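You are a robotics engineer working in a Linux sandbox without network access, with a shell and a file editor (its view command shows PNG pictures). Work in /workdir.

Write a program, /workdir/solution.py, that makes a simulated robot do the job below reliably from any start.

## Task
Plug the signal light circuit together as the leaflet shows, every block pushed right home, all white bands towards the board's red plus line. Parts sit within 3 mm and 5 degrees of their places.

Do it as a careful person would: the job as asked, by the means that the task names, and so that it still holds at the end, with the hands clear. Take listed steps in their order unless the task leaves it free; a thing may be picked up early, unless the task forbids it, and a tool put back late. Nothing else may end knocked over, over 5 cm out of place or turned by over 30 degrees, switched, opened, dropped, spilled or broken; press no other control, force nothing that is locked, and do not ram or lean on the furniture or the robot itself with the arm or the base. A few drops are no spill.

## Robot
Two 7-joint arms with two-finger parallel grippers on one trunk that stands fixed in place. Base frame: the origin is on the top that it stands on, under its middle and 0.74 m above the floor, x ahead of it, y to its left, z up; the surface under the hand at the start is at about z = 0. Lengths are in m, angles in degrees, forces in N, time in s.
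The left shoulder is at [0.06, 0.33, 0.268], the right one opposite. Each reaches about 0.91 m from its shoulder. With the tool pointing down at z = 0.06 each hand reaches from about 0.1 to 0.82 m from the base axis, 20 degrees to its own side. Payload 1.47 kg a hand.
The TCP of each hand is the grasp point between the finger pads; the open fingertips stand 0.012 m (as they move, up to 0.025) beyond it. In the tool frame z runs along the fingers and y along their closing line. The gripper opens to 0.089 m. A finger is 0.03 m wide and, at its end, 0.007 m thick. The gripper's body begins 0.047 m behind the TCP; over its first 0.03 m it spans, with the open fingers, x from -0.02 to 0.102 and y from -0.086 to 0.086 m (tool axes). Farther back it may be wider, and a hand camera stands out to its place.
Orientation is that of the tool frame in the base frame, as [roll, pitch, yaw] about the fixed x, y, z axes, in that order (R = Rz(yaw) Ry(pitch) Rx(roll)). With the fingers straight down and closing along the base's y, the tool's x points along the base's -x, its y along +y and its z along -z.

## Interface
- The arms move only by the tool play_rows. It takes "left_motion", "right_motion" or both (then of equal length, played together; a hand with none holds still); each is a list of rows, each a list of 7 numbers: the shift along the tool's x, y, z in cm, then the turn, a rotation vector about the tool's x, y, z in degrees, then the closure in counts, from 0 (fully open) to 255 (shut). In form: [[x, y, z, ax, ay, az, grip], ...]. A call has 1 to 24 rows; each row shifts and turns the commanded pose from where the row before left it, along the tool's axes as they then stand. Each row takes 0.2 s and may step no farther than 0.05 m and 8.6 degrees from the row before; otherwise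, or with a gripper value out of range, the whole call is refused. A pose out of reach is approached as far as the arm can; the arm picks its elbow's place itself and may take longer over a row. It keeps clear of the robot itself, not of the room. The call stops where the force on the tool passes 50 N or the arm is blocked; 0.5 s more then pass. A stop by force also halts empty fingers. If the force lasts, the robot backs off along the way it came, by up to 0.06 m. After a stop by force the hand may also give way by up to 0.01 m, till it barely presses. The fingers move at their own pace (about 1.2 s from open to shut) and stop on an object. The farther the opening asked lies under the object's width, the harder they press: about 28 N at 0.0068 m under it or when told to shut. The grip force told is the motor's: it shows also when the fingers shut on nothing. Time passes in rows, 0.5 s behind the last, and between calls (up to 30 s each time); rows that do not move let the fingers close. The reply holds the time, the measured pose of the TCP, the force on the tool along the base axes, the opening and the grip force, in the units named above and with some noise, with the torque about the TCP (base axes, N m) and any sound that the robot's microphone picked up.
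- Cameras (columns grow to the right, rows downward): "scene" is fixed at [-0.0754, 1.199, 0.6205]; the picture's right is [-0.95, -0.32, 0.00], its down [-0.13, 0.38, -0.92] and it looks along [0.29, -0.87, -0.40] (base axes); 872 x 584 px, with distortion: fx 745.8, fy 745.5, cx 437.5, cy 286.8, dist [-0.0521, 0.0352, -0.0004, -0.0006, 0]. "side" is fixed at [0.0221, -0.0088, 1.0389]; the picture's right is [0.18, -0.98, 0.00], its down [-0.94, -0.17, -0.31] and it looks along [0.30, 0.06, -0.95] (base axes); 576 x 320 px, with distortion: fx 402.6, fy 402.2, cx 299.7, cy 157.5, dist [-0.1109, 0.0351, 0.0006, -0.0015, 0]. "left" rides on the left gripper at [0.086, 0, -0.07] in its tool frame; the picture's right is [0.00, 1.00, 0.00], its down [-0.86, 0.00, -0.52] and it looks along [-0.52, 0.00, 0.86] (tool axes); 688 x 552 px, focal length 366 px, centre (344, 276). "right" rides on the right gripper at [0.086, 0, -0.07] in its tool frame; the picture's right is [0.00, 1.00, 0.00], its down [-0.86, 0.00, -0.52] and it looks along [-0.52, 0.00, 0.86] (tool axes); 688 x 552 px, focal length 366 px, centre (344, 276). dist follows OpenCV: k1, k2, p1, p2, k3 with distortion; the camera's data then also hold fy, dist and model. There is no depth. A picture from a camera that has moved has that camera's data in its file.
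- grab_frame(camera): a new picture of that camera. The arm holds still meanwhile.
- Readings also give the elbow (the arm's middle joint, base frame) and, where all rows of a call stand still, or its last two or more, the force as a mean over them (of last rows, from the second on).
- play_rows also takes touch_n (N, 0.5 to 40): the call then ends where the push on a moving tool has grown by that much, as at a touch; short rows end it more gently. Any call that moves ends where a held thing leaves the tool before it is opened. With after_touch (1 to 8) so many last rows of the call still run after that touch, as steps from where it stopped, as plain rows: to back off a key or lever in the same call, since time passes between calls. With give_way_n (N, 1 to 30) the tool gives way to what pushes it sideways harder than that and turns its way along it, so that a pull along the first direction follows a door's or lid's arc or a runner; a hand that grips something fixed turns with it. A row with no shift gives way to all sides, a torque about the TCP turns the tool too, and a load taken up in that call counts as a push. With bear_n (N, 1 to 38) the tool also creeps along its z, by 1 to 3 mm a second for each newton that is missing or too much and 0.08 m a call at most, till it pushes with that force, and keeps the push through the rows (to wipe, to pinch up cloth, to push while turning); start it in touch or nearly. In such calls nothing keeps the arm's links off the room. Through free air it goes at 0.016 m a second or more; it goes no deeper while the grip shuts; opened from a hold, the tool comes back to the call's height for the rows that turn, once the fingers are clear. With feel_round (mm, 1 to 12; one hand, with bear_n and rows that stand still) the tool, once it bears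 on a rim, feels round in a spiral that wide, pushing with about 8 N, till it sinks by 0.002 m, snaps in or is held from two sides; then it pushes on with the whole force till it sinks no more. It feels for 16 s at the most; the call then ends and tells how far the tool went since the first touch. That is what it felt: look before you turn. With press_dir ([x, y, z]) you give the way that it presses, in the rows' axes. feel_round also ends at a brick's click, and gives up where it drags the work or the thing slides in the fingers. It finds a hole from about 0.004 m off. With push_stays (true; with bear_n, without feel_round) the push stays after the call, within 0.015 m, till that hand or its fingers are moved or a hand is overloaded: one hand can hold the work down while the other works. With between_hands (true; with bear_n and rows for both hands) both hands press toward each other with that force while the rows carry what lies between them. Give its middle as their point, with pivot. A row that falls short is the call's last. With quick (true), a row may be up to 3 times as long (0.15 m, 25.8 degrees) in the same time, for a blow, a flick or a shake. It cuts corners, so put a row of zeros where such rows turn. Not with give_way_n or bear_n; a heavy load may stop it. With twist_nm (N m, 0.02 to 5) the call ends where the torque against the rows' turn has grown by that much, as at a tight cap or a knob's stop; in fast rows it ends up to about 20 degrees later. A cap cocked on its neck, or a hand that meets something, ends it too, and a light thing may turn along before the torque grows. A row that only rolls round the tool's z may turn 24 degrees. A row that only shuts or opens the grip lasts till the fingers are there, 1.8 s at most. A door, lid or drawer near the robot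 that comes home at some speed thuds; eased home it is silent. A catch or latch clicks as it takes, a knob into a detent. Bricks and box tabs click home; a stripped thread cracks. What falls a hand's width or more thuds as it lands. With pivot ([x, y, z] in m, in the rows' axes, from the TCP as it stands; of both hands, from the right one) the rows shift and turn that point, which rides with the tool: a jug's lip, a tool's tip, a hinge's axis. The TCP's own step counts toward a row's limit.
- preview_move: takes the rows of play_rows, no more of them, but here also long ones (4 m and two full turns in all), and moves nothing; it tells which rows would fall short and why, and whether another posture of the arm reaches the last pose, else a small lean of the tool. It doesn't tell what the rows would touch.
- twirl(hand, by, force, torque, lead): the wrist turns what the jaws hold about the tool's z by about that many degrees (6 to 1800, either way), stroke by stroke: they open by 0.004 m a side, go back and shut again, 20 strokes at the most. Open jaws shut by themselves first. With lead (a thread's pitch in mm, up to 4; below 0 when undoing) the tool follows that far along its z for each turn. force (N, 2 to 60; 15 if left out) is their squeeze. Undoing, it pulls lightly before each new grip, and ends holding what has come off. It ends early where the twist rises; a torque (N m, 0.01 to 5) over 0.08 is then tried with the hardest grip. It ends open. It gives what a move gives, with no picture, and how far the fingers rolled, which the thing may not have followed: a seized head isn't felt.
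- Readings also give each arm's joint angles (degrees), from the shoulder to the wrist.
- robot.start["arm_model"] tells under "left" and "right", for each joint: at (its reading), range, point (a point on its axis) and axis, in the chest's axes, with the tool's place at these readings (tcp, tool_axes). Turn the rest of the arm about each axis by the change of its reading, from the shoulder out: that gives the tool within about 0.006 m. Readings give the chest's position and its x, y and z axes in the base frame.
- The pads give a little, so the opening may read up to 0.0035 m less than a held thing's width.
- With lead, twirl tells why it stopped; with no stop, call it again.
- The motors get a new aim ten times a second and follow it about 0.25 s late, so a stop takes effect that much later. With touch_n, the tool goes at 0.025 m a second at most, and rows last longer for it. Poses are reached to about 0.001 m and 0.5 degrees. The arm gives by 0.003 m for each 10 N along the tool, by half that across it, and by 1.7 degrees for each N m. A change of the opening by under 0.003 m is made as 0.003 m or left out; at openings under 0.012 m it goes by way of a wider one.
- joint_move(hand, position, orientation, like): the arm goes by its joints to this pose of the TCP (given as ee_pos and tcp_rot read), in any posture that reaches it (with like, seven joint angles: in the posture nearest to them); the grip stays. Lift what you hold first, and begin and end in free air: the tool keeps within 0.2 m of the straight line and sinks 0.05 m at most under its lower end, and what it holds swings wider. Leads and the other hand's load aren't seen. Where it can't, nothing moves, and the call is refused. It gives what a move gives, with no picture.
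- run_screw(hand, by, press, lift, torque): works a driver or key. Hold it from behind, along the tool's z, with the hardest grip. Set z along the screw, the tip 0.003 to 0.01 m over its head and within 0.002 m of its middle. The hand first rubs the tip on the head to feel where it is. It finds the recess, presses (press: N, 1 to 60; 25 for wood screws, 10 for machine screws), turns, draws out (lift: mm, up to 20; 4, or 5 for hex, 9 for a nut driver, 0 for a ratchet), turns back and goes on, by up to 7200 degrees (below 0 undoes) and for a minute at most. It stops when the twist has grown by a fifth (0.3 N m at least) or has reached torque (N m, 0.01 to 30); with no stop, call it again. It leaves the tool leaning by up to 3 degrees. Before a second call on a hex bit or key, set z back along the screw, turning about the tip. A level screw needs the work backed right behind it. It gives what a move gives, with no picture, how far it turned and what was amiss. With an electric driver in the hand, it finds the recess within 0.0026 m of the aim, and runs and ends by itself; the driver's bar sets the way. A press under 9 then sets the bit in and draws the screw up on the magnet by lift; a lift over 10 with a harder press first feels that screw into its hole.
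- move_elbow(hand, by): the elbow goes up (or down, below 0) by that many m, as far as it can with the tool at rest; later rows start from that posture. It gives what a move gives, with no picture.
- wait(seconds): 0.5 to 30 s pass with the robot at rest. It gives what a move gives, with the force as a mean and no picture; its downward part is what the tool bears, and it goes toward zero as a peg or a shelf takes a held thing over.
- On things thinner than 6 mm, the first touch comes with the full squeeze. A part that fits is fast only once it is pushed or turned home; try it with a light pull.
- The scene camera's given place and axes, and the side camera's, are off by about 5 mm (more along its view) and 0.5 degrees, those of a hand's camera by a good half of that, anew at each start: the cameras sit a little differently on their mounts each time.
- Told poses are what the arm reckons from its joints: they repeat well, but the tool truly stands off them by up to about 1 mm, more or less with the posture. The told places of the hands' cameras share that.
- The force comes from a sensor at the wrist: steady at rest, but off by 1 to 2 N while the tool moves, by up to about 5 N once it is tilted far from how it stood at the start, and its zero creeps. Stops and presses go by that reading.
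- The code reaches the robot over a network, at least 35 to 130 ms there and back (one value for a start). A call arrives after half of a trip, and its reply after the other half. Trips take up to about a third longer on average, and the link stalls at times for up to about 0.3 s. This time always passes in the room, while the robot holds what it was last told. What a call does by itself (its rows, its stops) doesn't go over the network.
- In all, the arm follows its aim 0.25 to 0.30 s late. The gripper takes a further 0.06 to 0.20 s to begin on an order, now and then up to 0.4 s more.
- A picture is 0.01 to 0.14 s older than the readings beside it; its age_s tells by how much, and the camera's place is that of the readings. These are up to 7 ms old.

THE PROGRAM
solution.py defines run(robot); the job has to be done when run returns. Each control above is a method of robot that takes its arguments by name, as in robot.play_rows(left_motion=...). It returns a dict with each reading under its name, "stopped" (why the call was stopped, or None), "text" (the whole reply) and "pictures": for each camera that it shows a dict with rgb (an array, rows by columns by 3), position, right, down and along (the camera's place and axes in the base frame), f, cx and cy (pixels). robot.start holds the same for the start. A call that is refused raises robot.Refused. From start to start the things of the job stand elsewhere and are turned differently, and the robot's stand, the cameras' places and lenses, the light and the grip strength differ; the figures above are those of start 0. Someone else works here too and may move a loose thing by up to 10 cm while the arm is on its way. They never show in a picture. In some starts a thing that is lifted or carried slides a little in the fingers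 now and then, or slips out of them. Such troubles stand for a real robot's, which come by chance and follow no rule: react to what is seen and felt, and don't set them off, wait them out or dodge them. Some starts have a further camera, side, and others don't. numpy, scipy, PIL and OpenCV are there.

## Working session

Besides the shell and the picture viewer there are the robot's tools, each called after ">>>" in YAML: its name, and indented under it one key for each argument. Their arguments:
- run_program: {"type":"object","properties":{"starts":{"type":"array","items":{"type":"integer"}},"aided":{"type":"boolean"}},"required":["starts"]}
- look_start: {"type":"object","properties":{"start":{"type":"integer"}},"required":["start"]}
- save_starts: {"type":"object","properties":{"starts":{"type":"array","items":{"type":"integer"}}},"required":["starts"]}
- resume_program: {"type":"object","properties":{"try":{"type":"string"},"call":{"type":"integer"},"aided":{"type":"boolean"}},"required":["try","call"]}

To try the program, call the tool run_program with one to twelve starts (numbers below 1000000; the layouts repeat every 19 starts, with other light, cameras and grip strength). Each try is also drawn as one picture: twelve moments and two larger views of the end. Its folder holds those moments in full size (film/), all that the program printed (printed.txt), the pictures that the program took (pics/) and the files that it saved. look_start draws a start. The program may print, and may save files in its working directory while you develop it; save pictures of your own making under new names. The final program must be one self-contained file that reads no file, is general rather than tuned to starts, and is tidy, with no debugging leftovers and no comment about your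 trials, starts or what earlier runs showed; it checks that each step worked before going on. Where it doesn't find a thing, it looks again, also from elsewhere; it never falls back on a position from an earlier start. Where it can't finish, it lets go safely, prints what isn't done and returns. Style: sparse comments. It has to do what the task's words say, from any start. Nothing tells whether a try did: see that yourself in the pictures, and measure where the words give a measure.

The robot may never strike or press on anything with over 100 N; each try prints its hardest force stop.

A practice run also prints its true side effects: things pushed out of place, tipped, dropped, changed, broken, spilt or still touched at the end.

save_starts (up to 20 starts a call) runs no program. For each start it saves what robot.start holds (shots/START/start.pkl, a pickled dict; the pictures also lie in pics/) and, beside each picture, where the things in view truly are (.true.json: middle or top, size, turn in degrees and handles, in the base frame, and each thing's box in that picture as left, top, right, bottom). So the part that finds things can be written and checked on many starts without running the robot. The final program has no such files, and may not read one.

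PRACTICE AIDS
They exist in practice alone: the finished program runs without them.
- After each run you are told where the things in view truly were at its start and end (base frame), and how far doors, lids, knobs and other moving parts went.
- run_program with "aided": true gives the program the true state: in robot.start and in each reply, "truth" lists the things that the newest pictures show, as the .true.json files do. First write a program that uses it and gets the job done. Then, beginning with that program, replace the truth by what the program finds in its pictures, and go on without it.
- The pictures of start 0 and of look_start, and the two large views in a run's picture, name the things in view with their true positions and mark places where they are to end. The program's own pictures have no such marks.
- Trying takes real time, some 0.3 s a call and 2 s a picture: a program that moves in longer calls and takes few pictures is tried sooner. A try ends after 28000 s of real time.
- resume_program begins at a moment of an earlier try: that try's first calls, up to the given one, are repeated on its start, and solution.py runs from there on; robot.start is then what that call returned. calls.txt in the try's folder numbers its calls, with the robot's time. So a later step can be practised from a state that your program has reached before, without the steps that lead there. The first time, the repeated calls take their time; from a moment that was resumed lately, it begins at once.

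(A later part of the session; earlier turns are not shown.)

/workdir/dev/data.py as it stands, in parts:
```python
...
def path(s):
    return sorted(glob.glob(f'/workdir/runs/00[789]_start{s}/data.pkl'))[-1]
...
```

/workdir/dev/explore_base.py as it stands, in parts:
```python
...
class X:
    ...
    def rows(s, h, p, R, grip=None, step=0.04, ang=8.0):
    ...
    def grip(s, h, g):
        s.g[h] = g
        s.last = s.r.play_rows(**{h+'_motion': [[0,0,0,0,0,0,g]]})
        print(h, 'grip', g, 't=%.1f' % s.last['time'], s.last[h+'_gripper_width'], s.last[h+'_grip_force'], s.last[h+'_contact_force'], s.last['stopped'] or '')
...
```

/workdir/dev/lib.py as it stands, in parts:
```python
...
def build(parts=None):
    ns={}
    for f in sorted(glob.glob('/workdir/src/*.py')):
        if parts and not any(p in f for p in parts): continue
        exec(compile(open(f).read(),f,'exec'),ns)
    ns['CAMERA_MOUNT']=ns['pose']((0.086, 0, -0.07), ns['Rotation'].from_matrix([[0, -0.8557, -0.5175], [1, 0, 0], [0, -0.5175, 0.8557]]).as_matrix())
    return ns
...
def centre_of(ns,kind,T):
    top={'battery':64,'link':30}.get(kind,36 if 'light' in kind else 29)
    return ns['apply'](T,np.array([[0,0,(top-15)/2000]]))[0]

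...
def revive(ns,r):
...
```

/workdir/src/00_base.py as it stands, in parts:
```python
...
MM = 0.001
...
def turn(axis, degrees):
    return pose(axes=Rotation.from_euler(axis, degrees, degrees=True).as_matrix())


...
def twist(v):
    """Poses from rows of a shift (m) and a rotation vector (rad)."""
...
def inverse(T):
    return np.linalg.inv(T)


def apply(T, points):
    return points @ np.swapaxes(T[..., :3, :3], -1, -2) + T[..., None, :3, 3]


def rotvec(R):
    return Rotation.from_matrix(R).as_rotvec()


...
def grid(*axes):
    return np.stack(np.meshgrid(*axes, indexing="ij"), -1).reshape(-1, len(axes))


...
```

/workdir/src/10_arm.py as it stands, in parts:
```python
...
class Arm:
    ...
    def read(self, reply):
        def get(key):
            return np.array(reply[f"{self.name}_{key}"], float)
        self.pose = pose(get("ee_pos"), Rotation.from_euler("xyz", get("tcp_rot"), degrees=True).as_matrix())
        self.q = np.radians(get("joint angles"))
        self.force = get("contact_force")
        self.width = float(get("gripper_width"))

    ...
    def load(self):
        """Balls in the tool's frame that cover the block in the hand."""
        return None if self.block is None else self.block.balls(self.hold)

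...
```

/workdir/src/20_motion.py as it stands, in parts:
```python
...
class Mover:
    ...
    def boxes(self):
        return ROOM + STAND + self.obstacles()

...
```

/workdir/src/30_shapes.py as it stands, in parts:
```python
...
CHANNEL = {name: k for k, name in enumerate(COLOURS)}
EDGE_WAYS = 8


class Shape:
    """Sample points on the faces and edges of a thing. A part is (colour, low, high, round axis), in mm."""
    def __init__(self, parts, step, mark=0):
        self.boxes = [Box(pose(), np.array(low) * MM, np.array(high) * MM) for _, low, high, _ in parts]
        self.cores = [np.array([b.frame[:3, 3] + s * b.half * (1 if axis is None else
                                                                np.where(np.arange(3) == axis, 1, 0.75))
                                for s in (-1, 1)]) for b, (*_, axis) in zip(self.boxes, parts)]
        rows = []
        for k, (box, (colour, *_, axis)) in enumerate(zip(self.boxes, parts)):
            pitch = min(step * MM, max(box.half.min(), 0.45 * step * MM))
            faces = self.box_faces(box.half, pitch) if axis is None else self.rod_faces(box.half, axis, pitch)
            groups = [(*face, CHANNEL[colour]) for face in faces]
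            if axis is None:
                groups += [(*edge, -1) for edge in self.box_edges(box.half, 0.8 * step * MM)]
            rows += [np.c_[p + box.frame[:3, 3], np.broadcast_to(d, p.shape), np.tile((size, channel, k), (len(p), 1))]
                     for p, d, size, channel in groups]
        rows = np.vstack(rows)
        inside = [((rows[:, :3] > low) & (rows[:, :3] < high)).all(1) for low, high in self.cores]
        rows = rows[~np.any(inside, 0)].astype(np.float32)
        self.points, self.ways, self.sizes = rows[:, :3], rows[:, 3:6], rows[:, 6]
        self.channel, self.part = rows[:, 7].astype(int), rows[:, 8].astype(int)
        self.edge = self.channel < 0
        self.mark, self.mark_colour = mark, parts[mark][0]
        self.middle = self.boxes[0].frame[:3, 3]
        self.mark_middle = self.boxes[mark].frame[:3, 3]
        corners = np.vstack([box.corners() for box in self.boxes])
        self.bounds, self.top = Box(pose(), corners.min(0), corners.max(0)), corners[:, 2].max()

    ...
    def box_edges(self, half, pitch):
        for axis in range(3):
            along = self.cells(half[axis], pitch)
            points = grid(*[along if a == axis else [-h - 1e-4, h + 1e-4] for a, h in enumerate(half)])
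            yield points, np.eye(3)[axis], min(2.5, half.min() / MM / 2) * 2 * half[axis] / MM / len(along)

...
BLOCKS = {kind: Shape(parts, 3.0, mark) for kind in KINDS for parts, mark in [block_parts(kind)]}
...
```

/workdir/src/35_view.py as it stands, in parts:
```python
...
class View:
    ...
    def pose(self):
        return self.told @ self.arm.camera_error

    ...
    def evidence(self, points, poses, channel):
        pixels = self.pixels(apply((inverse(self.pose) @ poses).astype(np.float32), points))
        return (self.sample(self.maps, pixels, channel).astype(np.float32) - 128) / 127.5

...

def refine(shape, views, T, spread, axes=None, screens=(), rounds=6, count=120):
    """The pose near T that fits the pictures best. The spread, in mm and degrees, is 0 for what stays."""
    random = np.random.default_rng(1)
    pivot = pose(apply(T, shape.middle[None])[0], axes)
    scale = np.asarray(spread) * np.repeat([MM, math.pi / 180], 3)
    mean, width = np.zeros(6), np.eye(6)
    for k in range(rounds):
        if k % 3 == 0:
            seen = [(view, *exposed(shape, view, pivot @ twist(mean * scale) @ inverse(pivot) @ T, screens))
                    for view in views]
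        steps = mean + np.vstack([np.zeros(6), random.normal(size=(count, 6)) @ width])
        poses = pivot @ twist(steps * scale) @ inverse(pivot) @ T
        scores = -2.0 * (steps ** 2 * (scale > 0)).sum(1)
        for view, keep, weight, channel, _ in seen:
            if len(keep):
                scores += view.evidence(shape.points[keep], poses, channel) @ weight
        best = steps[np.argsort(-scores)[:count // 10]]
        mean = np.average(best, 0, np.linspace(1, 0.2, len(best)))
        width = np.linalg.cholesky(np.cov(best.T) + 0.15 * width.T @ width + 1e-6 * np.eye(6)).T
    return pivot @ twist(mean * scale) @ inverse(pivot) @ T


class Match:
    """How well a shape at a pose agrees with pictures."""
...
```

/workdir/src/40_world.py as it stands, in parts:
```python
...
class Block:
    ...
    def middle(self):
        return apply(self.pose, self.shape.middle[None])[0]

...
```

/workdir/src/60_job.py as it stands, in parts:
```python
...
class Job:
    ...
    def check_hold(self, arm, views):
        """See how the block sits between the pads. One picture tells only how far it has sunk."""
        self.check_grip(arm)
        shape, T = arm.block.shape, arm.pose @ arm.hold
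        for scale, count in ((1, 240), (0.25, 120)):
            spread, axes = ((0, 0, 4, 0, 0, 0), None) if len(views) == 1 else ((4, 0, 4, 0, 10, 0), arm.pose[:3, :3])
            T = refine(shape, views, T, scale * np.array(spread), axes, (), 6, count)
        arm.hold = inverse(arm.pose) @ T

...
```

View /tmp/m.png

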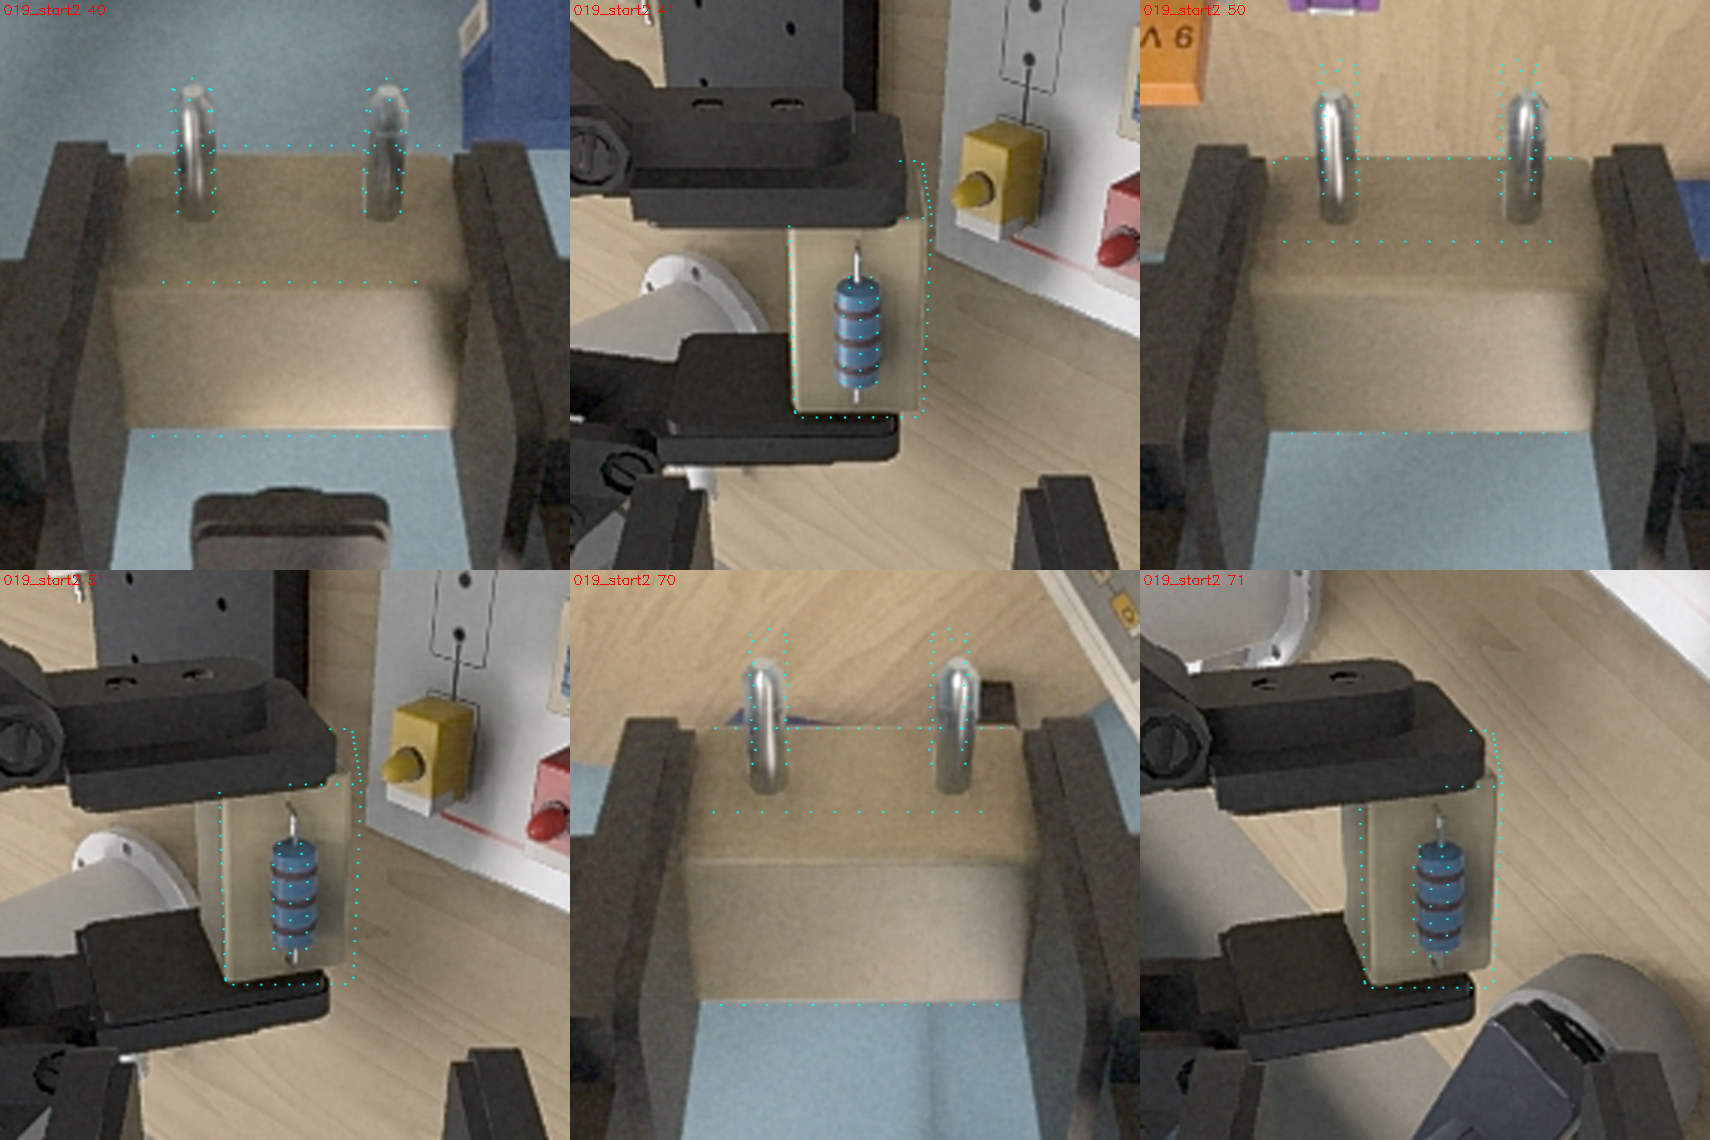

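```bash
cd /workdir && cat > dev/hold_set.py <<'EOF'
import sys,os; sys.path.insert(0,'/workdir/dev')
from lib import *
out=[]
for d in sorted(glob.glob('/workdir/runs/0[12]*_start*')):
    n=os.path.basename(d)
    if n<'015' or not os.path.exists(d+'/views.pkl'): continue
    R=[]
    with open(d+'/views.pkl','rb') as f:
        while True:
            try: R.append(pickle.load(f))
            except (EOFError,pickle.UnpicklingError): break
    if not R or R[-1]['truth'] is None: continue
    i=0
    while i<len(R):
        r=R[i]
        if r['tag'] in('hand_over','inspect') and i+1<len(R): out.append((n,[r,R[i+1]])); i+=2
        elif r['tag']=='plug': out.append((n,[r])); i+=1
        else: i+=1
pickle.dump(out,open('/tmp/holdset.pkl','wb')); print(len(out),sum(len(r)==2 for _,r in out))
EOF
python3 dev/hold_set.py; cat > dev/t_hold.py <<'EOF'
import sys,os; sys.path.insert(0,'/workdir/dev')
from lib import *
np.set_printoptions(linewidth=200,precision=1,suppress=True)
ns=build(); globals().update(ns)
S=pickle.load(open('/tmp/holdset.pkl','rb'))
mode=sys.argv[1]; part=int(sys.argv[2]) if len(sys.argv)>2 else None
class A: pass
J=Job.__new__(Job); J.check_grip=lambda a:None
rng=np.random.default_rng(0); rows=[]
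for k,(n,rs) in enumerate(S):
    if part is not None and k%2!=part: continue
    if (len(rs)==1)!=(mode=='one'): continue
    vs=[revive(ns,r) for r in rs]; arms=vs[0][2]; views=[v[0] for v in vs]
    a=[a for a in arms.values() if a.kind]
    a=a[0]; a.block=Block(a.kind,pose()); H=a.hold.copy()
    c=centre_of(ns,a.kind,a.pose@H)
    t=min((t for t in rs[-1]['truth'] if t['name']==a.kind+' block'),key=lambda t:np.linalg.norm(t['centre']-c),default=None)
    if t is None: continue
    def err():
        T=a.pose@a.hold
        return np.r_[1000*(centre_of(ns,a.kind,T)-t['centre'])@a.pose[:3,:3], math.degrees(math.acos(T[2,2]))-t['tilt'], np.degrees(rotvec(a.hold[:3,:3]@H[:3,:3].T))[1]]
    e0=err(); J.check_hold(a,views); e1=err()
    p=rng.normal(size=6)*(2*MM,0,2.5*MM,0,0.07,0) if len(rs)==2 else rng.normal(size=6)*(0,0,2.5*MM,0,0,0)
    piv=pose(apply(H,a.block.shape.middle[None])[0]); a.hold=piv@twist(p)@inverse(piv)@H; J.check_hold(a,views); e2=err()
    rows.append((a.grip[1]=='pass',e0,e1,e2))
    if '-v' in sys.argv or max(np.abs(e[[0,2]]).max() for e in (e0,e1,e2))>2.2 or max(abs(e1[4]),abs(e2[4]))>4: print(n,rs[0]['i'],a.kind,a.grip[1],e0,e1,e2,flush=True)
for g in (True,False):
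    E=np.array([r[1:] for r in rows if r[0]==g])
    if len(E): print('pass' if g else 'plug',len(E),'median',np.median(E,0).ravel(),'\n     rms',np.sqrt((E**2).mean(0)).ravel())
EOF
export OMP_NUM_THREADS=1; time (python3 dev/t_hold.py two > /tmp/a.txt & python3 dev/t_hold.py one > /tmp/b.txt; wait); cat /tmp/a.txt /tmp/b.txt
```

```text
263 115
015_start0 34 red button pass [-0.1 -0.1  0.1  0.1  0. ] [ 1.3 -0.1  0.   4.7  4.6] [ 1.3 -0.1  0.   4.7  4.6]
015_start0 65 link plug [ 0.2 -0.2 -2.8  0.   0. ] [ 0.1 -0.2 -1.2  0.   1.1] [ 0.1 -0.2 -1.2  0.   1.1]
018_start3 23 green button pass [ 0.9 -0.3 -0.5  0.3  0. ] [ 2.9 -0.3 -1.1  2.8  2.5] [ 2.8 -0.3 -1.1  2.7  2.4]
018_start3 30 red light pass [-0.   0.  -5.2  3.   0. ] [ 0.5  0.  -0.   0.7 -2.3] [ 0.3  0.   1.  -3.2 -6.2]
018_start3 64 battery pass [-0.3  0.4 -2.2 -7.   0. ] [1.1 0.4 0.5 0.3 7.3] [1.2 0.4 0.5 0.3 7.3]
018_start4 49 green button pass [-4.3  0.3 -1.1 -1.9  0. ] [-1.2  0.3 -0.  -1.5  0.4] [-1.2  0.3 -0.  -1.4  0.5]
018_start4 70 red button pass [ 0.4 -0.2  0.2 -0.1  0. ] [ 2.4 -0.2 -0.3  3.   3.1] [ 2.3 -0.2 -0.7  4.6  4.7]
018_start4 72 red button plug [ 0.5 -0.2  2.3  2.   0. ] [ 0.6 -0.2 -1.8  2.  -1.7] [ 0.6 -0.2 -1.8  2.  -1.7]
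018_start4 115 battery pass [ 0.8  0.2 -1.6 -6.   0. ] [ 1.2  0.2  0.3 -0.1  5.9] [ 1.2  0.2  0.2 -0.   6. ]
018_start7 44 resistor pass [ 0.3 -0.   0.2 -0.1  0. ] [ 0.  -0.   0.7 -4.8 -4.7] [ 0.  -0.   0.7 -4.9 -4.7]
018_start8 64 yellow button pass [ 0.4 -0.8 -0.2  0.   0. ] [-0.6 -0.8  0.2 -1.9 -1.9] [ 2.  -0.8  0.5 -4.3 -4.3]
018_start8 79 battery pass [ 1.7 -0.5 -3.1 -1.9  0. ] [ 2.1 -0.5 -0.4  0.4  2.3] [ 2.1 -0.5 -0.4  0.4  2.3]
019_start1 45 yellow light plug [ 0.3  0.7 -0.8  1.7  0. ] [ 0.5  0.7 -2.3  1.7 -1.3] [ 0.5  0.7 -2.3  1.7 -1.3]
019_start10 33 yellow light pass [ 0.5 -0.4  0.3 -0.1  0. ] [-0.5 -0.4  0.6 -4.3 -4.2] [-0.5 -0.4  0.6 -4.3 -4.2]
019_start2 33 yellow light pass [-0.2 -0.1  0.1 -0.   0. ] [-0.6 -0.1  0.7 -4.4 -4.4] [ -1.1  -0.1   2.3 -12.6 -12.6]
019_start2 40 resistor pass [-0.4 -0.2  0.2  0.   0. ] [ -2.7  -0.2   3.7 -15.3 -15.3] [ -2.6  -0.2   3.7 -15.2 -15.2]
019_start2 50 resistor pass [ -1.9   0.4   3.4 -15.    0. ] [ 1.4  0.4 -0.1 -0.9 14. ] [ -1.6   0.4   3.2 -14.4   0.6]
019_start2 60 resistor pass [ -2.2  -0.3   3.2 -15.    0. ] [ -1.6  -0.3   2.8 -15.5  -0.5] [ -1.6  -0.3   2.8 -15.5  -0.5]
019_start2 70 resistor pass [ -1.4  -0.2   3.2 -14.9   0. ] [ 1.2 -0.2  0.8 -1.7 13.2] [ -0.7  -0.2   2.8 -13.9   1. ]
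019_start6 24 red light pass [-1.3  1.  -5.9 -2.9  0. ] [ 1.3  1.  -0.9  2.8  5.7] [ 1.3  1.  -0.9  2.8  5.7]
019_start6 36 red button pass [-0.9  1.1 -3.3 -0.8  0. ] [ 2.2  1.1 -0.7  1.9  2.7] [ 1.8  1.1 -0.5  1.1  1.9]
019_start9 59 yellow button pass [ 0.3 -0.1 -3.  -0.8  0. ] [ 0.3 -0.1 -0.7 -0.8 -0. ] [ 0.3 -0.1 -0.7 -0.8  0. ]
pass 58 median [-0.1 -0.1  0.   0.   0.   0.2 -0.1 -0.1  0.1  0.3  0.2 -0.1 -0.1 -0.1  0.1] 
     rms [1.  0.3 1.6 3.7 0.  1.1 0.3 0.8 3.4 4.1 1.1 0.3 1.  4.7 3.7]
plug 57 median [ 0.  -0.1  0.1 -0.   0.   0.1 -0.1 -0.5  0.  -0.5  0.1 -0.1 -0.5  0.  -0.5] 
     rms [0.5 0.4 1.1 1.1 0.  0.5 0.4 0.9 1.1 1.2 0.5 0.4 1.  1.1 1.2]
015_start0 21 green button plug [ 1.5  0.2 -0.6  0.1  0. ] [ 1.   0.2 -2.7  0.1  0. ] [ 1.6  0.2 -3.5  0.1  0. ]
018_start3 27 green button plug [ 0.6  0.6 -2.9 -0.8  0. ] [ 0.6  0.6 -0.6 -0.8  0. ] [ 0.5  0.6 -0.6 -0.8  0. ]
018_start4 53 green button plug [-0.2 -0.3 -2.2 -1.9  0. ] [-0.1 -0.3 -2.3 -1.9 -0. ] [-0.1 -0.3 -2.4 -1.9 -0. ]
018_start4 65 resistor plug [ 0.2 -0.  -0.3  0.1  0. ] [ 0.2 -0.  -2.3  0.1 -0. ] [ 0.2 -0.  -2.4  0.1 -0. ]
018_start4 110 fuse plug [ 0.  -0.3 -3.6 -0.9  0. ] [-0.  -0.3 -0.2 -0.9  0. ] [-0.  -0.3 -0.2 -0.9  0. ]
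018_start7 48 resistor plug [ 1.2  0.  -0.6 -1.8  0. ] [ 1.2  0.  -2.3 -1.8 -0. ] [ 1.3  0.  -2.4 -1.8 -0. ]
018_start7 54 link plug [-0.1 -0.3 -4.1  0.1  0. ] [-0.1 -0.3 -1.6  0.1  0. ] [-0.1 -0.3 -1.6  0.1  0. ]
018_start7 69 battery plug [ 0.2 -0.1 -0.4  0.2  0. ] [ 1.1 -0.1 -3.9  0.2 -0. ] [ 1.2 -0.1 -4.   0.2 -0. ]
019_start1 37 resistor plug [ 0.8  0.2 -0.1  0.2  0. ] [ 0.8  0.2 -2.3  0.2 -0. ] [ 0.8  0.2 -2.3  0.2 -0. ]
019_start10 21 green button plug [ 0.6  0.   0.3 -0.8  0. ] [ 0.1  0.  -1.5 -0.8 -0. ] [ 1.4  0.  -2.9 -0.8 -0. ]
019_start10 27 resistor plug [ 0.6  0.1 -0.4 -0.9  0. ] [ 0.7  0.1 -2.3 -0.9  0. ] [ 0.7  0.1 -2.3 -0.9  0. ]
019_start10 62 battery plug [ 0.1  0.3 -5.9 -1.9  0. ] [ 0.2  0.3 -0.2 -1.9 -0. ] [ 0.2  0.3 -0.2 -1.9 -0. ]
019_start11 50 resistor plug [-0.2  0.2  0.2 -0.8  0. ] [-0.2  0.2 -2.3 -0.8 -0. ] [-0.1  0.2 -2.3 -0.8 -0. ]
019_start6 46 resistor plug [ 0.   0.2 -0.7  0.   0. ] [ 0.   0.2 -2.3  0.   0. ] [ 0.   0.2 -2.3  0.   0. ]
019_start6 52 link plug [-2.9 -1.2 -4.7 -1.9  0. ] [-2.9 -1.2  2.6 -1.9 -0. ] [-2.9 -1.2  2.6 -1.9 -0. ]
019_start6 62 battery plug [ 0.8  0.9 -1.1 -1.8  0. ] [ 0.8  0.9 -2.2 -1.8 -0. ] [ 0.7  0.9 -0.9 -1.8 -0. ]
019_start9 70 link plug [-1.  -0.5 -5.1  0.1  0. ] [-1.  -0.5 -1.   0.1 -0. ] [-0.9 -0.5 -1.   0.1 -0. ]
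plug 148 median [ 0.  -0.1 -0.2  0.1  0.   0.  -0.1 -0.8  0.1  0.  -0.  -0.1 -0.8  0.1  0. ] 
     rms [0.7 0.4 1.1 0.9 0.  0.7 0.4 1.2 0.9 0.  0.7 0.4 1.2 0.9 0. ]
real	0m24.777s
user	0m37.705s
sys	0m1.749s
```

```bash
cd /workdir && python3 - <<'EOF'
s=open('src/30_shapes.py').read()
old="""            points = grid(*[along if a == axis else [-h - 1e-4, h + 1e-4] for a, h in enumerate(half)])
"""
new="""            points = grid(*[along if a == axis else [BEVEL - h, h - BEVEL] for a, h in enumerate(half)])
"""
assert old in s
s=s.replace(old,new)
s=s.replace("EDGE_WAYS = 8\n","EDGE_WAYS = 8\nimport os\nBEVEL = float(os.environ.get('BEVEL',0.3))*MM\n")
old="""        self.cores = [np.array([b.frame[:3, 3] + s * b.half * (1 if axis is None else
                                                                np.where(np.arange(3) == axis, 1, 0.75))
                                for s in (-1, 1)]) for b, (*_, axis) in zip(self.boxes, parts)]
"""
new="""        solid = [box.half - BEVEL - 1e-4 if axis is None else box.half * np.where(np.arange(3) == axis, 1, 0.75)
                 for box, (*_, axis) in zip(self.boxes, parts)]
        self.cores = [box.frame[:3, 3] + np.outer((-1, 1), half) for box, half in zip(self.boxes, solid)]
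"""
assert old in s
s=s.replace(old,new)
open('src/30_shapes.py','w').write(s)
EOF
export OMP_NUM_THREADS=1; for b in 0.15 0.3 0.45; do echo BEVEL $b; BEVEL=$b python3 dev/t_hold.py two > /tmp/a.txt & BEVEL=$b python3 dev/t_hold.py one > /tmp/b.txt; wait; tail -4 /tmp/a.txt; tail -2 /tmp/b.txt; done
```

```text
BEVEL 0.15
pass 58 median [-0.1 -0.1  0.   0.   0.   0.2 -0.1  0.2  0.1  0.6  0.2 -0.1  0.2  0.1  0.6] 
     rms [1.  0.3 1.6 3.7 0.  0.8 0.3 0.9 3.  3.5 0.8 0.3 0.8 2.9 3.1]
plug 57 median [ 0.  -0.1  0.1 -0.   0.  -0.  -0.1 -0.   0.   0.4 -0.  -0.1 -0.   0.   0.3] 
     rms [0.5 0.4 1.1 1.1 0.  0.5 0.4 0.7 1.1 1.4 0.5 0.4 0.7 1.1 1.4]
plug 148 median [ 0.  -0.1 -0.2  0.1  0.  -0.  -0.1 -0.2  0.1  0.  -0.  -0.1 -0.2  0.1  0. ] 
     rms [0.7 0.4 1.1 0.9 0.  0.7 0.4 0.9 0.9 0.  0.7 0.4 1.  0.9 0. ]
BEVEL 0.3
pass 58 median [-0.1 -0.1  0.   0.   0.   0.1 -0.1  0.2  0.1  1.   0.1 -0.1  0.2  0.1  0.9] 
     rms [1.  0.3 1.6 3.7 0.  0.8 0.3 0.9 2.9 3.4 0.8 0.3 0.9 3.2 3.2]
plug 57 median [ 0.  -0.1  0.1 -0.   0.  -0.  -0.1  0.1 -0.   0.1 -0.  -0.1  0.  -0.   0. ] 
     rms [0.5 0.4 1.1 1.1 0.  0.5 0.4 0.6 1.1 1.  0.5 0.4 0.7 1.1 1.2]
plug 148 median [ 0.  -0.1 -0.2  0.1  0.   0.  -0.1  0.   0.1  0.  -0.  -0.1  0.   0.1  0. ] 
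     rms [0.7 0.4 1.1 0.9 0.  0.7 0.4 0.8 0.9 0.  0.7 0.4 0.9 0.9 0. ]
BEVEL 0.45
pass 58 median [-0.1 -0.1  0.   0.   0.  -0.  -0.1  0.3  0.5  1.3 -0.1 -0.1  0.3  0.5  1.2] 
     rms [1.  0.3 1.6 3.7 0.  0.7 0.3 0.8 2.9 3.  0.8 0.3 0.9 3.7 2.8]
plug 57 median [ 0.  -0.1  0.1 -0.   0.  -0.  -0.1  0.2  0.  -0.1 -0.1 -0.1  0.2  0.  -0. ] 
     rms [0.5 0.4 1.1 1.1 0.  0.5 0.4 0.6 1.1 1.  0.5 0.4 0.7 1.1 1. ]
plug 148 median [ 0.  -0.1 -0.2  0.1  0.   0.  -0.1  0.1  0.1  0.  -0.  -0.1  0.1  0.1  0. ] 
     rms [0.7 0.4 1.1 0.9 0.  0.7 0.4 0.7 0.9 0.  0.7 0.4 0.8 0.9 0. ]
```

```bash
cd /workdir && export OMP_NUM_THREADS=1; BEVEL=0.35 python3 dev/t_hold.py two > /tmp/a.txt & BEVEL=0.35 python3 dev/t_hold.py one > /tmp/b.txt; wait; cat /tmp/a.txt /tmp/b.txt
cat > /tmp/prof.py <<'EOF'
import sys; sys.path.insert(0,'/workdir/dev')
from lib import *
np.set_printoptions(linewidth=200,precision=1,suppress=True)
ns=build(); globals().update(ns)
S=pickle.load(open('/tmp/holdset.pkl','rb'))
for name,i in (('019_start2',40),('019_start2',50),('019_start2',33)):
    rs=next(rs for n,rs in S if n==name and rs[0]['i']==i)
    vs=[revive(ns,r) for r in rs]; arms=vs[0][2]; views=[v[0] for v in vs]
    a=[a for a in arms.values() if a.kind][0]; sh=BLOCKS[a.kind]; T0=a.pose@a.hold
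    piv=pose(apply(T0,sh.middle[None])[0],a.pose[:3,:3])
    for ang in range(-20,21,4):
        T=refine(sh,views,piv@turn('y',ang)@inverse(piv)@T0,(3,0,3,0,0,0),a.pose[:3,:3],(),9,200)
        ms=[Match(sh,[v],T) for v in views]
        print(name,i,ang,[('%.0f e%.2f b%.2f'%(m.score,m.edges,m.body)) for m in ms],'%.0f'%sum(m.score for m in ms),1000*(T@sh.boxes[0].frame-T0@sh.boxes[0].frame)[:3,3]@a.pose[:3,:3])
EOF
BEVEL=0.35 python3 /tmp/prof.py
```

```text
015_start0 65 link plug [ 0.2 -0.2 -2.8  0.   0. ] [ 0.1 -0.2 -0.5  0.   0.3] [ 0.1 -0.2 -0.5  0.   0.3]
018_start3 30 red light pass [-0.   0.  -5.2  3.   0. ] [ 0.9  0.   0.8 -0.  -3. ] [ 0.9  0.   0.8 -0.1 -3.1]
018_start3 64 battery pass [-0.3  0.4 -2.2 -7.   0. ] [0.  0.4 0.1 0.6 7.6] [0.  0.4 0.1 0.6 7.6]
018_start4 49 green button pass [-4.3  0.3 -1.1 -1.9  0. ] [ 0.1  0.3 -1.  -0.4  1.5] [ 0.1  0.3 -1.  -0.4  1.5]
018_start4 72 red button plug [ 0.5 -0.2  2.3  2.   0. ] [ 0.4 -0.2  0.1  2.   1.7] [ 0.4 -0.2  0.1  2.   1.7]
018_start4 115 battery pass [ 0.8  0.2 -1.6 -6.   0. ] [ 0.4  0.2 -0.1  0.6  6.6] [ 0.4  0.2 -0.1  0.6  6.6]
018_start8 79 battery pass [ 1.7 -0.5 -3.1 -1.9  0. ] [ 0.4 -0.5 -0.7  1.   2.9] [ 0.4 -0.5 -0.7  1.   2.9]
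019_start10 33 yellow light pass [ 0.5 -0.4  0.3 -0.1  0. ] [-0.7 -0.4  0.8 -4.7 -4.6] [-0.7 -0.4  0.8 -4.7 -4.6]
019_start2 33 yellow light pass [-0.2 -0.1  0.1 -0.   0. ] [-0.6 -0.1  0.8 -4.6 -4.6] [-0.6 -0.1  0.8 -4.6 -4.6]
019_start2 40 resistor pass [-0.4 -0.2  0.2  0.   0. ] [-2.5 -0.2  2.4 -4.8 -4.8] [-2.5 -0.2  2.4 -5.1 -5.1]
019_start2 50 resistor pass [ -1.9   0.4   3.4 -15.    0. ] [ -0.9   0.4   2.1 -11.2   3.8] [ -0.9   0.4   2.1 -11.2   3.8]
019_start2 60 resistor pass [ -2.2  -0.3   3.2 -15.    0. ] [ -1.5  -0.3   2.  -10.4   4.7] [ -1.5  -0.3   2.  -10.3   4.7]
019_start2 70 resistor pass [ -1.4  -0.2   3.2 -14.9   0. ] [ 0.  -0.2  0.3 -1.2 13.7] [ 0.  -0.2  1.4 -5.4  9.5]
019_start6 24 red light pass [-1.3  1.  -5.9 -2.9  0. ] [ 1.2  1.  -0.8  3.1  6. ] [ 1.2  1.  -0.8  3.1  6. ]
019_start6 36 red button pass [-0.9  1.1 -3.3 -0.8  0. ] [ 1.5  1.1 -1.1  3.8  4.6] [ 1.5  1.1 -1.1  3.9  4.7]
019_start9 59 yellow button pass [ 0.3 -0.1 -3.  -0.8  0. ] [ 0.5 -0.1  0.6 -3.4 -2.6] [ 0.5 -0.1  0.6 -3.4 -2.6]
pass 58 median [-0.1 -0.1  0.   0.   0.   0.1 -0.1  0.3  0.5  1.2  0.1 -0.1  0.2  0.4  0.9] 
     rms [1.  0.3 1.6 3.7 0.  0.8 0.3 0.8 2.9 3.3 0.8 0.3 0.9 3.  3.1]
plug 57 median [ 0.  -0.1  0.1 -0.   0.  -0.  -0.1  0.1  0.   0.  -0.  -0.1  0.1  0.  -0. ] 
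     rms [0.5 0.4 1.1 1.1 0.  0.5 0.4 0.7 1.1 1.1 0.5 0.4 0.7 1.1 1.1]
015_start0 21 green button plug [ 1.5  0.2 -0.6  0.1  0. ] [ 1.4  0.2 -1.2  0.1  0. ] [ 1.8  0.2 -2.5  0.1  0. ]
018_start3 27 green button plug [ 0.6  0.6 -2.9 -0.8  0. ] [ 0.5  0.6  1.1 -0.8  0. ] [ 0.5  0.6  1.2 -0.8  0. ]
018_start4 110 fuse plug [ 0.  -0.3 -3.6 -0.9  0. ] [-0.  -0.3 -0.4 -0.9  0. ] [-0.  -0.3 -0.4 -0.9  0. ]
018_start7 54 link plug [-0.1 -0.3 -4.1  0.1  0. ] [-0.1 -0.3 -1.3  0.1  0. ] [-0.1 -0.3 -1.2  0.1  0. ]
018_start7 69 battery plug [ 0.2 -0.1 -0.4  0.2  0. ] [ 0.7 -0.1 -2.2  0.2 -0. ] [ 0.7 -0.1 -2.3  0.2 -0. ]
019_start1 37 resistor plug [ 0.8  0.2 -0.1  0.2  0. ] [ 0.8  0.2 -2.2  0.2 -0. ] [ 0.8  0.2 -2.2  0.2 -0. ]
019_start10 21 green button plug [ 0.6  0.   0.3 -0.8  0. ] [ 0.4  0.  -0.5 -0.8 -0. ] [ 1.5  0.  -2.7 -0.8 -0. ]
019_start10 62 battery plug [ 0.1  0.3 -5.9 -1.9  0. ] [ 0.2  0.3  0.2 -1.9 -0. ] [ 0.2  0.3  0.2 -1.9 -0. ]
019_start6 52 link plug [-2.9 -1.2 -4.7 -1.9  0. ] [-2.9 -1.2  2.6 -1.9 -0. ] [-2.9 -1.2  2.6 -1.9 -0. ]
019_start9 70 link plug [-1.  -0.5 -5.1  0.1  0. ] [-0.9 -0.5  0.2  0.1 -0. ] [-0.9 -0.5  0.2  0.1 -0. ]
plug 148 median [ 0.  -0.1 -0.2  0.1  0.   0.  -0.1  0.1  0.1  0.  -0.  -0.1  0.1  0.1  0. ] 
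     rms [0.7 0.4 1.1 0.9 0.  0.7 0.4 0.8 0.9 0.  0.7 0.4 0.8 0.9 0. ]
019_start2 40 -20 ['201 e0.10 b0.86', '114 e0.20 b0.77'] 315 [-3.1  0.   2.3]
019_start2 40 -16 ['208 e0.12 b0.86', '132 e0.21 b0.78'] 341 [-1.9 -0.   1.6]
019_start2 40 -12 ['246 e0.25 b0.85', '163 e0.31 b0.78'] 410 [-1.  -0.   1.2]
019_start2 40 -8 ['239 e0.31 b0.82', '193 e0.38 b0.78'] 433 [-0.7 -0.   0.7]
019_start2 40 -4 ['273 e0.35 b0.84', '141 e0.26 b0.80'] 415 [-2.1  0.   1.9]
019_start2 40 0 ['204 e0.35 b0.78', '178 e0.51 b0.75'] 383 [ 0.   0.  -0.6]
019_start2 40 4 ['164 e0.21 b0.80', '266 e0.58 b0.79'] 431 [ 0.3  0.  -1.3]
019_start2 40 8 ['168 e0.24 b0.80', '263 e0.53 b0.82'] 431 [ 0.  -0.  -0.9]
019_start2 40 12 ['172 e0.26 b0.81', '187 e0.31 b0.81'] 359 [ 0.5 -0.  -1.5]
019_start2 40 16 ['161 e0.21 b0.82', '170 e0.26 b0.80'] 331 [ 1.2  0.  -2.3]
019_start2 40 20 ['120 e0.13 b0.82', '136 e0.22 b0.77'] 256 [ 2.3  0.  -3.5]
019_start2 50 -20 ['118 e0.11 b0.86', '46 e0.17 b0.71'] 164 [-4.8 -0.   1.3]
019_start2 50 -16 ['108 e0.12 b0.86', '72 e0.19 b0.72'] 180 [-3.8 -0.   1. ]
019_start2 50 -12 ['55 e0.08 b0.86', '121 e0.26 b0.74'] 176 [-2.6 -0.   0.7]
019_start2 50 -8 ['94 e0.10 b0.85', '131 e0.22 b0.78'] 225 [-1.8 -0.   0.4]
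019_start2 50 -4 ['100 e0.11 b0.86', '136 e0.31 b0.77'] 237 [-0.8 -0.  -0.2]
019_start2 50 0 ['108 e0.19 b0.85', '132 e0.36 b0.75'] 239 [ 0.6  0.  -0.6]
019_start2 50 4 ['158 e0.30 b0.85', '226 e0.43 b0.80'] 384 [ 0.9 -0.  -1. ]
019_start2 50 8 ['147 e0.30 b0.84', '219 e0.39 b0.81'] 366 [ 1.8  0.  -1.7]
019_start2 50 12 ['144 e0.35 b0.82', '248 e0.45 b0.82'] 393 [ 2.2  0.  -2.4]
019_start2 50 16 ['109 e0.34 b0.79', '258 e0.54 b0.79'] 367 [ 2.3  0.  -3.1]
019_start2 50 20 ['128 e0.34 b0.82', '210 e0.43 b0.75'] 338 [ 2.3  0.  -2.7]
019_start2 33 -20 ['-5 e0.17 b0.47', '-14 e0.16 b0.43'] -18 [ 1.7  0.  -0.6]
019_start2 33 -16 ['49 e0.23 b0.49', '-3 e0.20 b0.40'] 46 [ 1.2 -0.  -0.5]
019_start2 33 -12 ['18 e0.25 b0.45', '75 e0.32 b0.41'] 93 [-0.6  0.   1.7]
019_start2 33 -8 ['30 e0.26 b0.45', '141 e0.42 b0.45'] 171 [-0.5 -0.   1. ]
019_start2 33 -4 ['89 e0.37 b0.47', '155 e0.48 b0.50'] 244 [-0.3  0.   0.5]
019_start2 33 0 ['60 e0.38 b0.42', '155 e0.55 b0.50'] 216 [ 0.6  0.  -0.1]
019_start2 33 4 ['27 e0.28 b0.42', '189 e0.56 b0.51'] 216 [ 0.7 -0.  -0.6]
019_start2 33 8 ['-8 e0.23 b0.41', '154 e0.47 b0.48'] 146 [ 0.5  0.  -0.7]
019_start2 33 12 ['-1 e0.18 b0.45', '104 e0.36 b0.48'] 102 [ 0.9 -0.  -1.6]
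019_start2 33 16 ['-30 e0.23 b0.42', '69 e0.34 b0.45'] 39 [ 1.4 -0.  -2. ]
019_start2 33 20 ['-41 e0.18 b0.44', '25 e0.26 b0.40'] -16 [ 1.8  0.  -2.8]
```

```bash
cd /workdir && python3 - <<'EOF'
s=open('src/35_view.py').read()
old="def refine(shape, views, T, spread, axes=None, screens=(), rounds=6, count=120):"
new="def refine(shape, views, T, spread, axes=None, screens=(), rounds=6, count=120, faces=1.0):"
assert old in s; s=s.replace(old,new)
old="scores += view.evidence(shape.points[keep], poses, channel) @ weight\n"
new="scores += view.evidence(shape.points[keep], poses, channel) @ (weight * np.where(shape.edge[keep], 1, faces))\n"
assert old in s; s=s.replace(old,new)
open('src/35_view.py','w').write(s)
s=open('src/60_job.py').read()
old="axes, (), 6, count)"
new="axes, (), 6, count, float(os.environ.get('FACES',0.3)))"
assert old in s; s=s.replace(old,new)
open('src/60_job.py','w').write(s)
EOF
export OMP_NUM_THREADS=1; for b in 0.3 0.45; do for f in 0.5 0.25 0.1; do echo BEVEL $b faces $f; FACES=$f BEVEL=$b python3 dev/t_hold.py two > /tmp/a.txt & FACES=$f BEVEL=$b python3 dev/t_hold.py one > /tmp/b.txt; wait; tail -4 /tmp/a.txt | grep rms; tail -1 /tmp/b.txt; done; done; cat /tmp/a.txt /tmp/b.txt
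```

```text
BEVEL 0.3 faces 0.5
     rms [1.  0.3 1.6 3.7 0.  0.6 0.3 0.6 2.4 3.6 0.6 0.3 0.6 2.4 3.6]
     rms [0.5 0.4 1.1 1.1 0.  0.5 0.4 0.6 1.1 1.  0.5 0.4 0.6 1.1 1.1]
     rms [0.7 0.4 1.1 0.9 0.  0.7 0.4 0.9 0.9 0.  0.7 0.4 0.9 0.9 0. ]
BEVEL 0.3 faces 0.25
     rms [1.  0.3 1.6 3.7 0.  0.6 0.3 0.6 1.8 4.2 0.6 0.3 0.6 1.8 4.2]
     rms [0.5 0.4 1.1 1.1 0.  0.5 0.4 0.6 1.1 1.1 0.5 0.4 0.6 1.1 1.1]
     rms [0.7 0.4 1.1 0.9 0.  0.7 0.4 0.9 0.9 0.  0.7 0.4 0.9 0.9 0. ]
BEVEL 0.3 faces 0.1
     rms [1.  0.3 1.6 3.7 0.  0.6 0.3 0.5 1.7 4.1 0.6 0.3 0.6 1.7 4.2]
     rms [0.5 0.4 1.1 1.1 0.  0.5 0.4 0.6 1.1 1.1 0.5 0.4 0.6 1.1 1.1]
     rms [0.7 0.4 1.1 0.9 0.  0.7 0.4 0.8 0.9 0.  0.7 0.4 0.9 0.9 0. ]
BEVEL 0.45 faces 0.5
     rms [1.  0.3 1.6 3.7 0.  0.6 0.3 0.6 1.6 4.1 0.6 0.3 0.6 1.6 4. ]
     rms [0.5 0.4 1.1 1.1 0.  0.5 0.4 0.6 1.1 0.9 0.5 0.4 0.6 1.1 1. ]
     rms [0.7 0.4 1.1 0.9 0.  0.7 0.4 0.7 0.9 0.  0.7 0.4 0.8 0.9 0. ]
BEVEL 0.45 faces 0.25
     rms [1.  0.3 1.6 3.7 0.  0.6 0.3 0.5 1.7 4.1 0.6 0.3 0.6 1.6 4.1]
     rms [0.5 0.4 1.1 1.1 0.  0.5 0.4 0.6 1.1 1.  0.5 0.4 0.6 1.1 1. ]
     rms [0.7 0.4 1.1 0.9 0.  0.7 0.4 0.7 0.9 0.  0.7 0.4 0.8 0.9 0. ]
BEVEL 0.45 faces 0.1
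     rms [1.  0.3 1.6 3.7 0.  0.6 0.3 0.6 1.6 4.1 0.6 0.3 0.6 1.7 4.2]
     rms [0.5 0.4 1.1 1.1 0.  0.5 0.4 0.6 1.1 1.  0.6 0.4 0.6 1.1 1. ]
     rms [0.7 0.4 1.1 0.9 0.  0.7 0.4 0.7 0.9 0.  0.7 0.4 0.8 0.9 0. ]
015_start0 65 link plug [ 0.2 -0.2 -2.8  0.   0. ] [ 0.1 -0.2 -0.4  0.   0.2] [ 0.1 -0.2 -0.4  0.   0.2]
018_start3 30 red light pass [-0.   0.  -5.2  3.   0. ] [ 0.8  0.   0.5  2.5 -0.5] [ 0.8  0.   0.5  2.5 -0.5]
018_start3 64 battery pass [-0.3  0.4 -2.2 -7.   0. ] [0.1 0.4 0.2 0.7 7.7] [0.1 0.4 0.2 0.7 7.7]
018_start4 49 green button pass [-4.3  0.3 -1.1 -1.9  0. ] [ 0.1  0.3 -1.1 -0.7  1.2] [ 0.1  0.3 -1.1 -0.7  1.2]
018_start4 72 red button plug [ 0.5 -0.2  2.3  2.   0. ] [ 0.  -0.2  0.2  2.   1.1] [ 0.  -0.2  0.2  2.   1.1]
018_start4 115 battery pass [ 0.8  0.2 -1.6 -6.   0. ] [0.4 0.2 0.1 0.6 6.6] [0.4 0.2 0.1 0.6 6.6]
018_start8 79 battery pass [ 1.7 -0.5 -3.1 -1.9  0. ] [ 0.9 -0.5 -0.9  0.6  2.5] [ 0.9 -0.5 -0.9  0.6  2.5]
019_start2 50 resistor pass [ -1.9   0.4   3.4 -15.    0. ] [ 0.7  0.4 -0.6  0.4 15.3] [ 0.4  0.4 -0.6  2.9 17.8]
019_start2 60 resistor pass [ -2.2  -0.3   3.2 -15.    0. ] [-0.4 -0.3 -0.3 -0.7 14.3] [-0.4 -0.3 -0.3 -0.7 14.3]
019_start2 70 resistor pass [ -1.4  -0.2   3.2 -14.9   0. ] [ 0.3 -0.2  0.1 -0.2 14.7] [ 0.3 -0.2  0.2 -0.5 14.4]
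019_start6 24 red light pass [-1.3  1.  -5.9 -2.9  0. ] [ 0.9  1.  -0.9  2.8  5.7] [ 0.9  1.  -0.9  2.8  5.7]
019_start6 36 red button pass [-0.9  1.1 -3.3 -0.8  0. ] [ 0.4  1.1 -0.5  1.9  2.7] [ 0.4  1.1 -0.5  1.9  2.7]
019_start9 59 yellow button pass [ 0.3 -0.1 -3.  -0.8  0. ] [ 0.9 -0.1 -0.5  1.3  2.1] [ 0.9 -0.1 -0.3  0.2  1. ]
pass 58 median [-0.1 -0.1  0.   0.   0.   0.4 -0.1 -0.   0.9  1.8  0.4 -0.1 -0.   0.8  1.7] 
     rms [1.  0.3 1.6 3.7 0.  0.6 0.3 0.6 1.6 4.1 0.6 0.3 0.6 1.7 4.2]
plug 57 median [ 0.  -0.1  0.1 -0.   0.  -0.1 -0.1  0.2  0.   0.2 -0.1 -0.1  0.3  0.   0.3] 
     rms [0.5 0.4 1.1 1.1 0.  0.5 0.4 0.6 1.1 1.  0.6 0.4 0.6 1.1 1. ]
018_start3 27 green button plug [ 0.6  0.6 -2.9 -0.8  0. ] [ 0.5  0.6  1.  -0.8  0. ] [ 0.5  0.6  1.1 -0.8  0. ]
018_start4 110 fuse plug [ 0.  -0.3 -3.6 -0.9  0. ] [-0.  -0.3 -0.5 -0.9  0. ] [-0.  -0.3 -0.5 -0.9  0. ]
018_start7 54 link plug [-0.1 -0.3 -4.1  0.1  0. ] [-0.1 -0.3 -0.8  0.1  0. ] [-0.1 -0.3 -0.8  0.1  0. ]
018_start7 69 battery plug [ 0.2 -0.1 -0.4  0.2  0. ] [ 0.7 -0.1 -2.2  0.2 -0. ] [ 0.7 -0.1 -2.2  0.2 -0. ]
019_start10 21 green button plug [ 0.6  0.   0.3 -0.8  0. ] [ 0.4  0.  -0.5 -0.8 -0. ] [ 1.5  0.  -2.6 -0.8 -0. ]
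019_start10 62 battery plug [ 0.1  0.3 -5.9 -1.9  0. ] [ 0.2  0.3  0.4 -1.9 -0. ] [ 0.2  0.3  0.4 -1.9 -0. ]
019_start6 52 link plug [-2.9 -1.2 -4.7 -1.9  0. ] [-2.9 -1.2  2.5 -1.9 -0. ] [-2.9 -1.2  2.5 -1.9 -0. ]
019_start9 70 link plug [-1.  -0.5 -5.1  0.1  0. ] [-0.9 -0.5  0.   0.1 -0. ] [-0.9 -0.5  0.   0.1 -0. ]
plug 148 median [ 0.  -0.1 -0.2  0.1  0.  -0.  -0.1  0.   0.1  0.  -0.  -0.1  0.   0.1  0. ] 
     rms [0.7 0.4 1.1 0.9 0.  0.7 0.4 0.7 0.9 0.  0.7 0.4 0.8 0.9 0. ]
```

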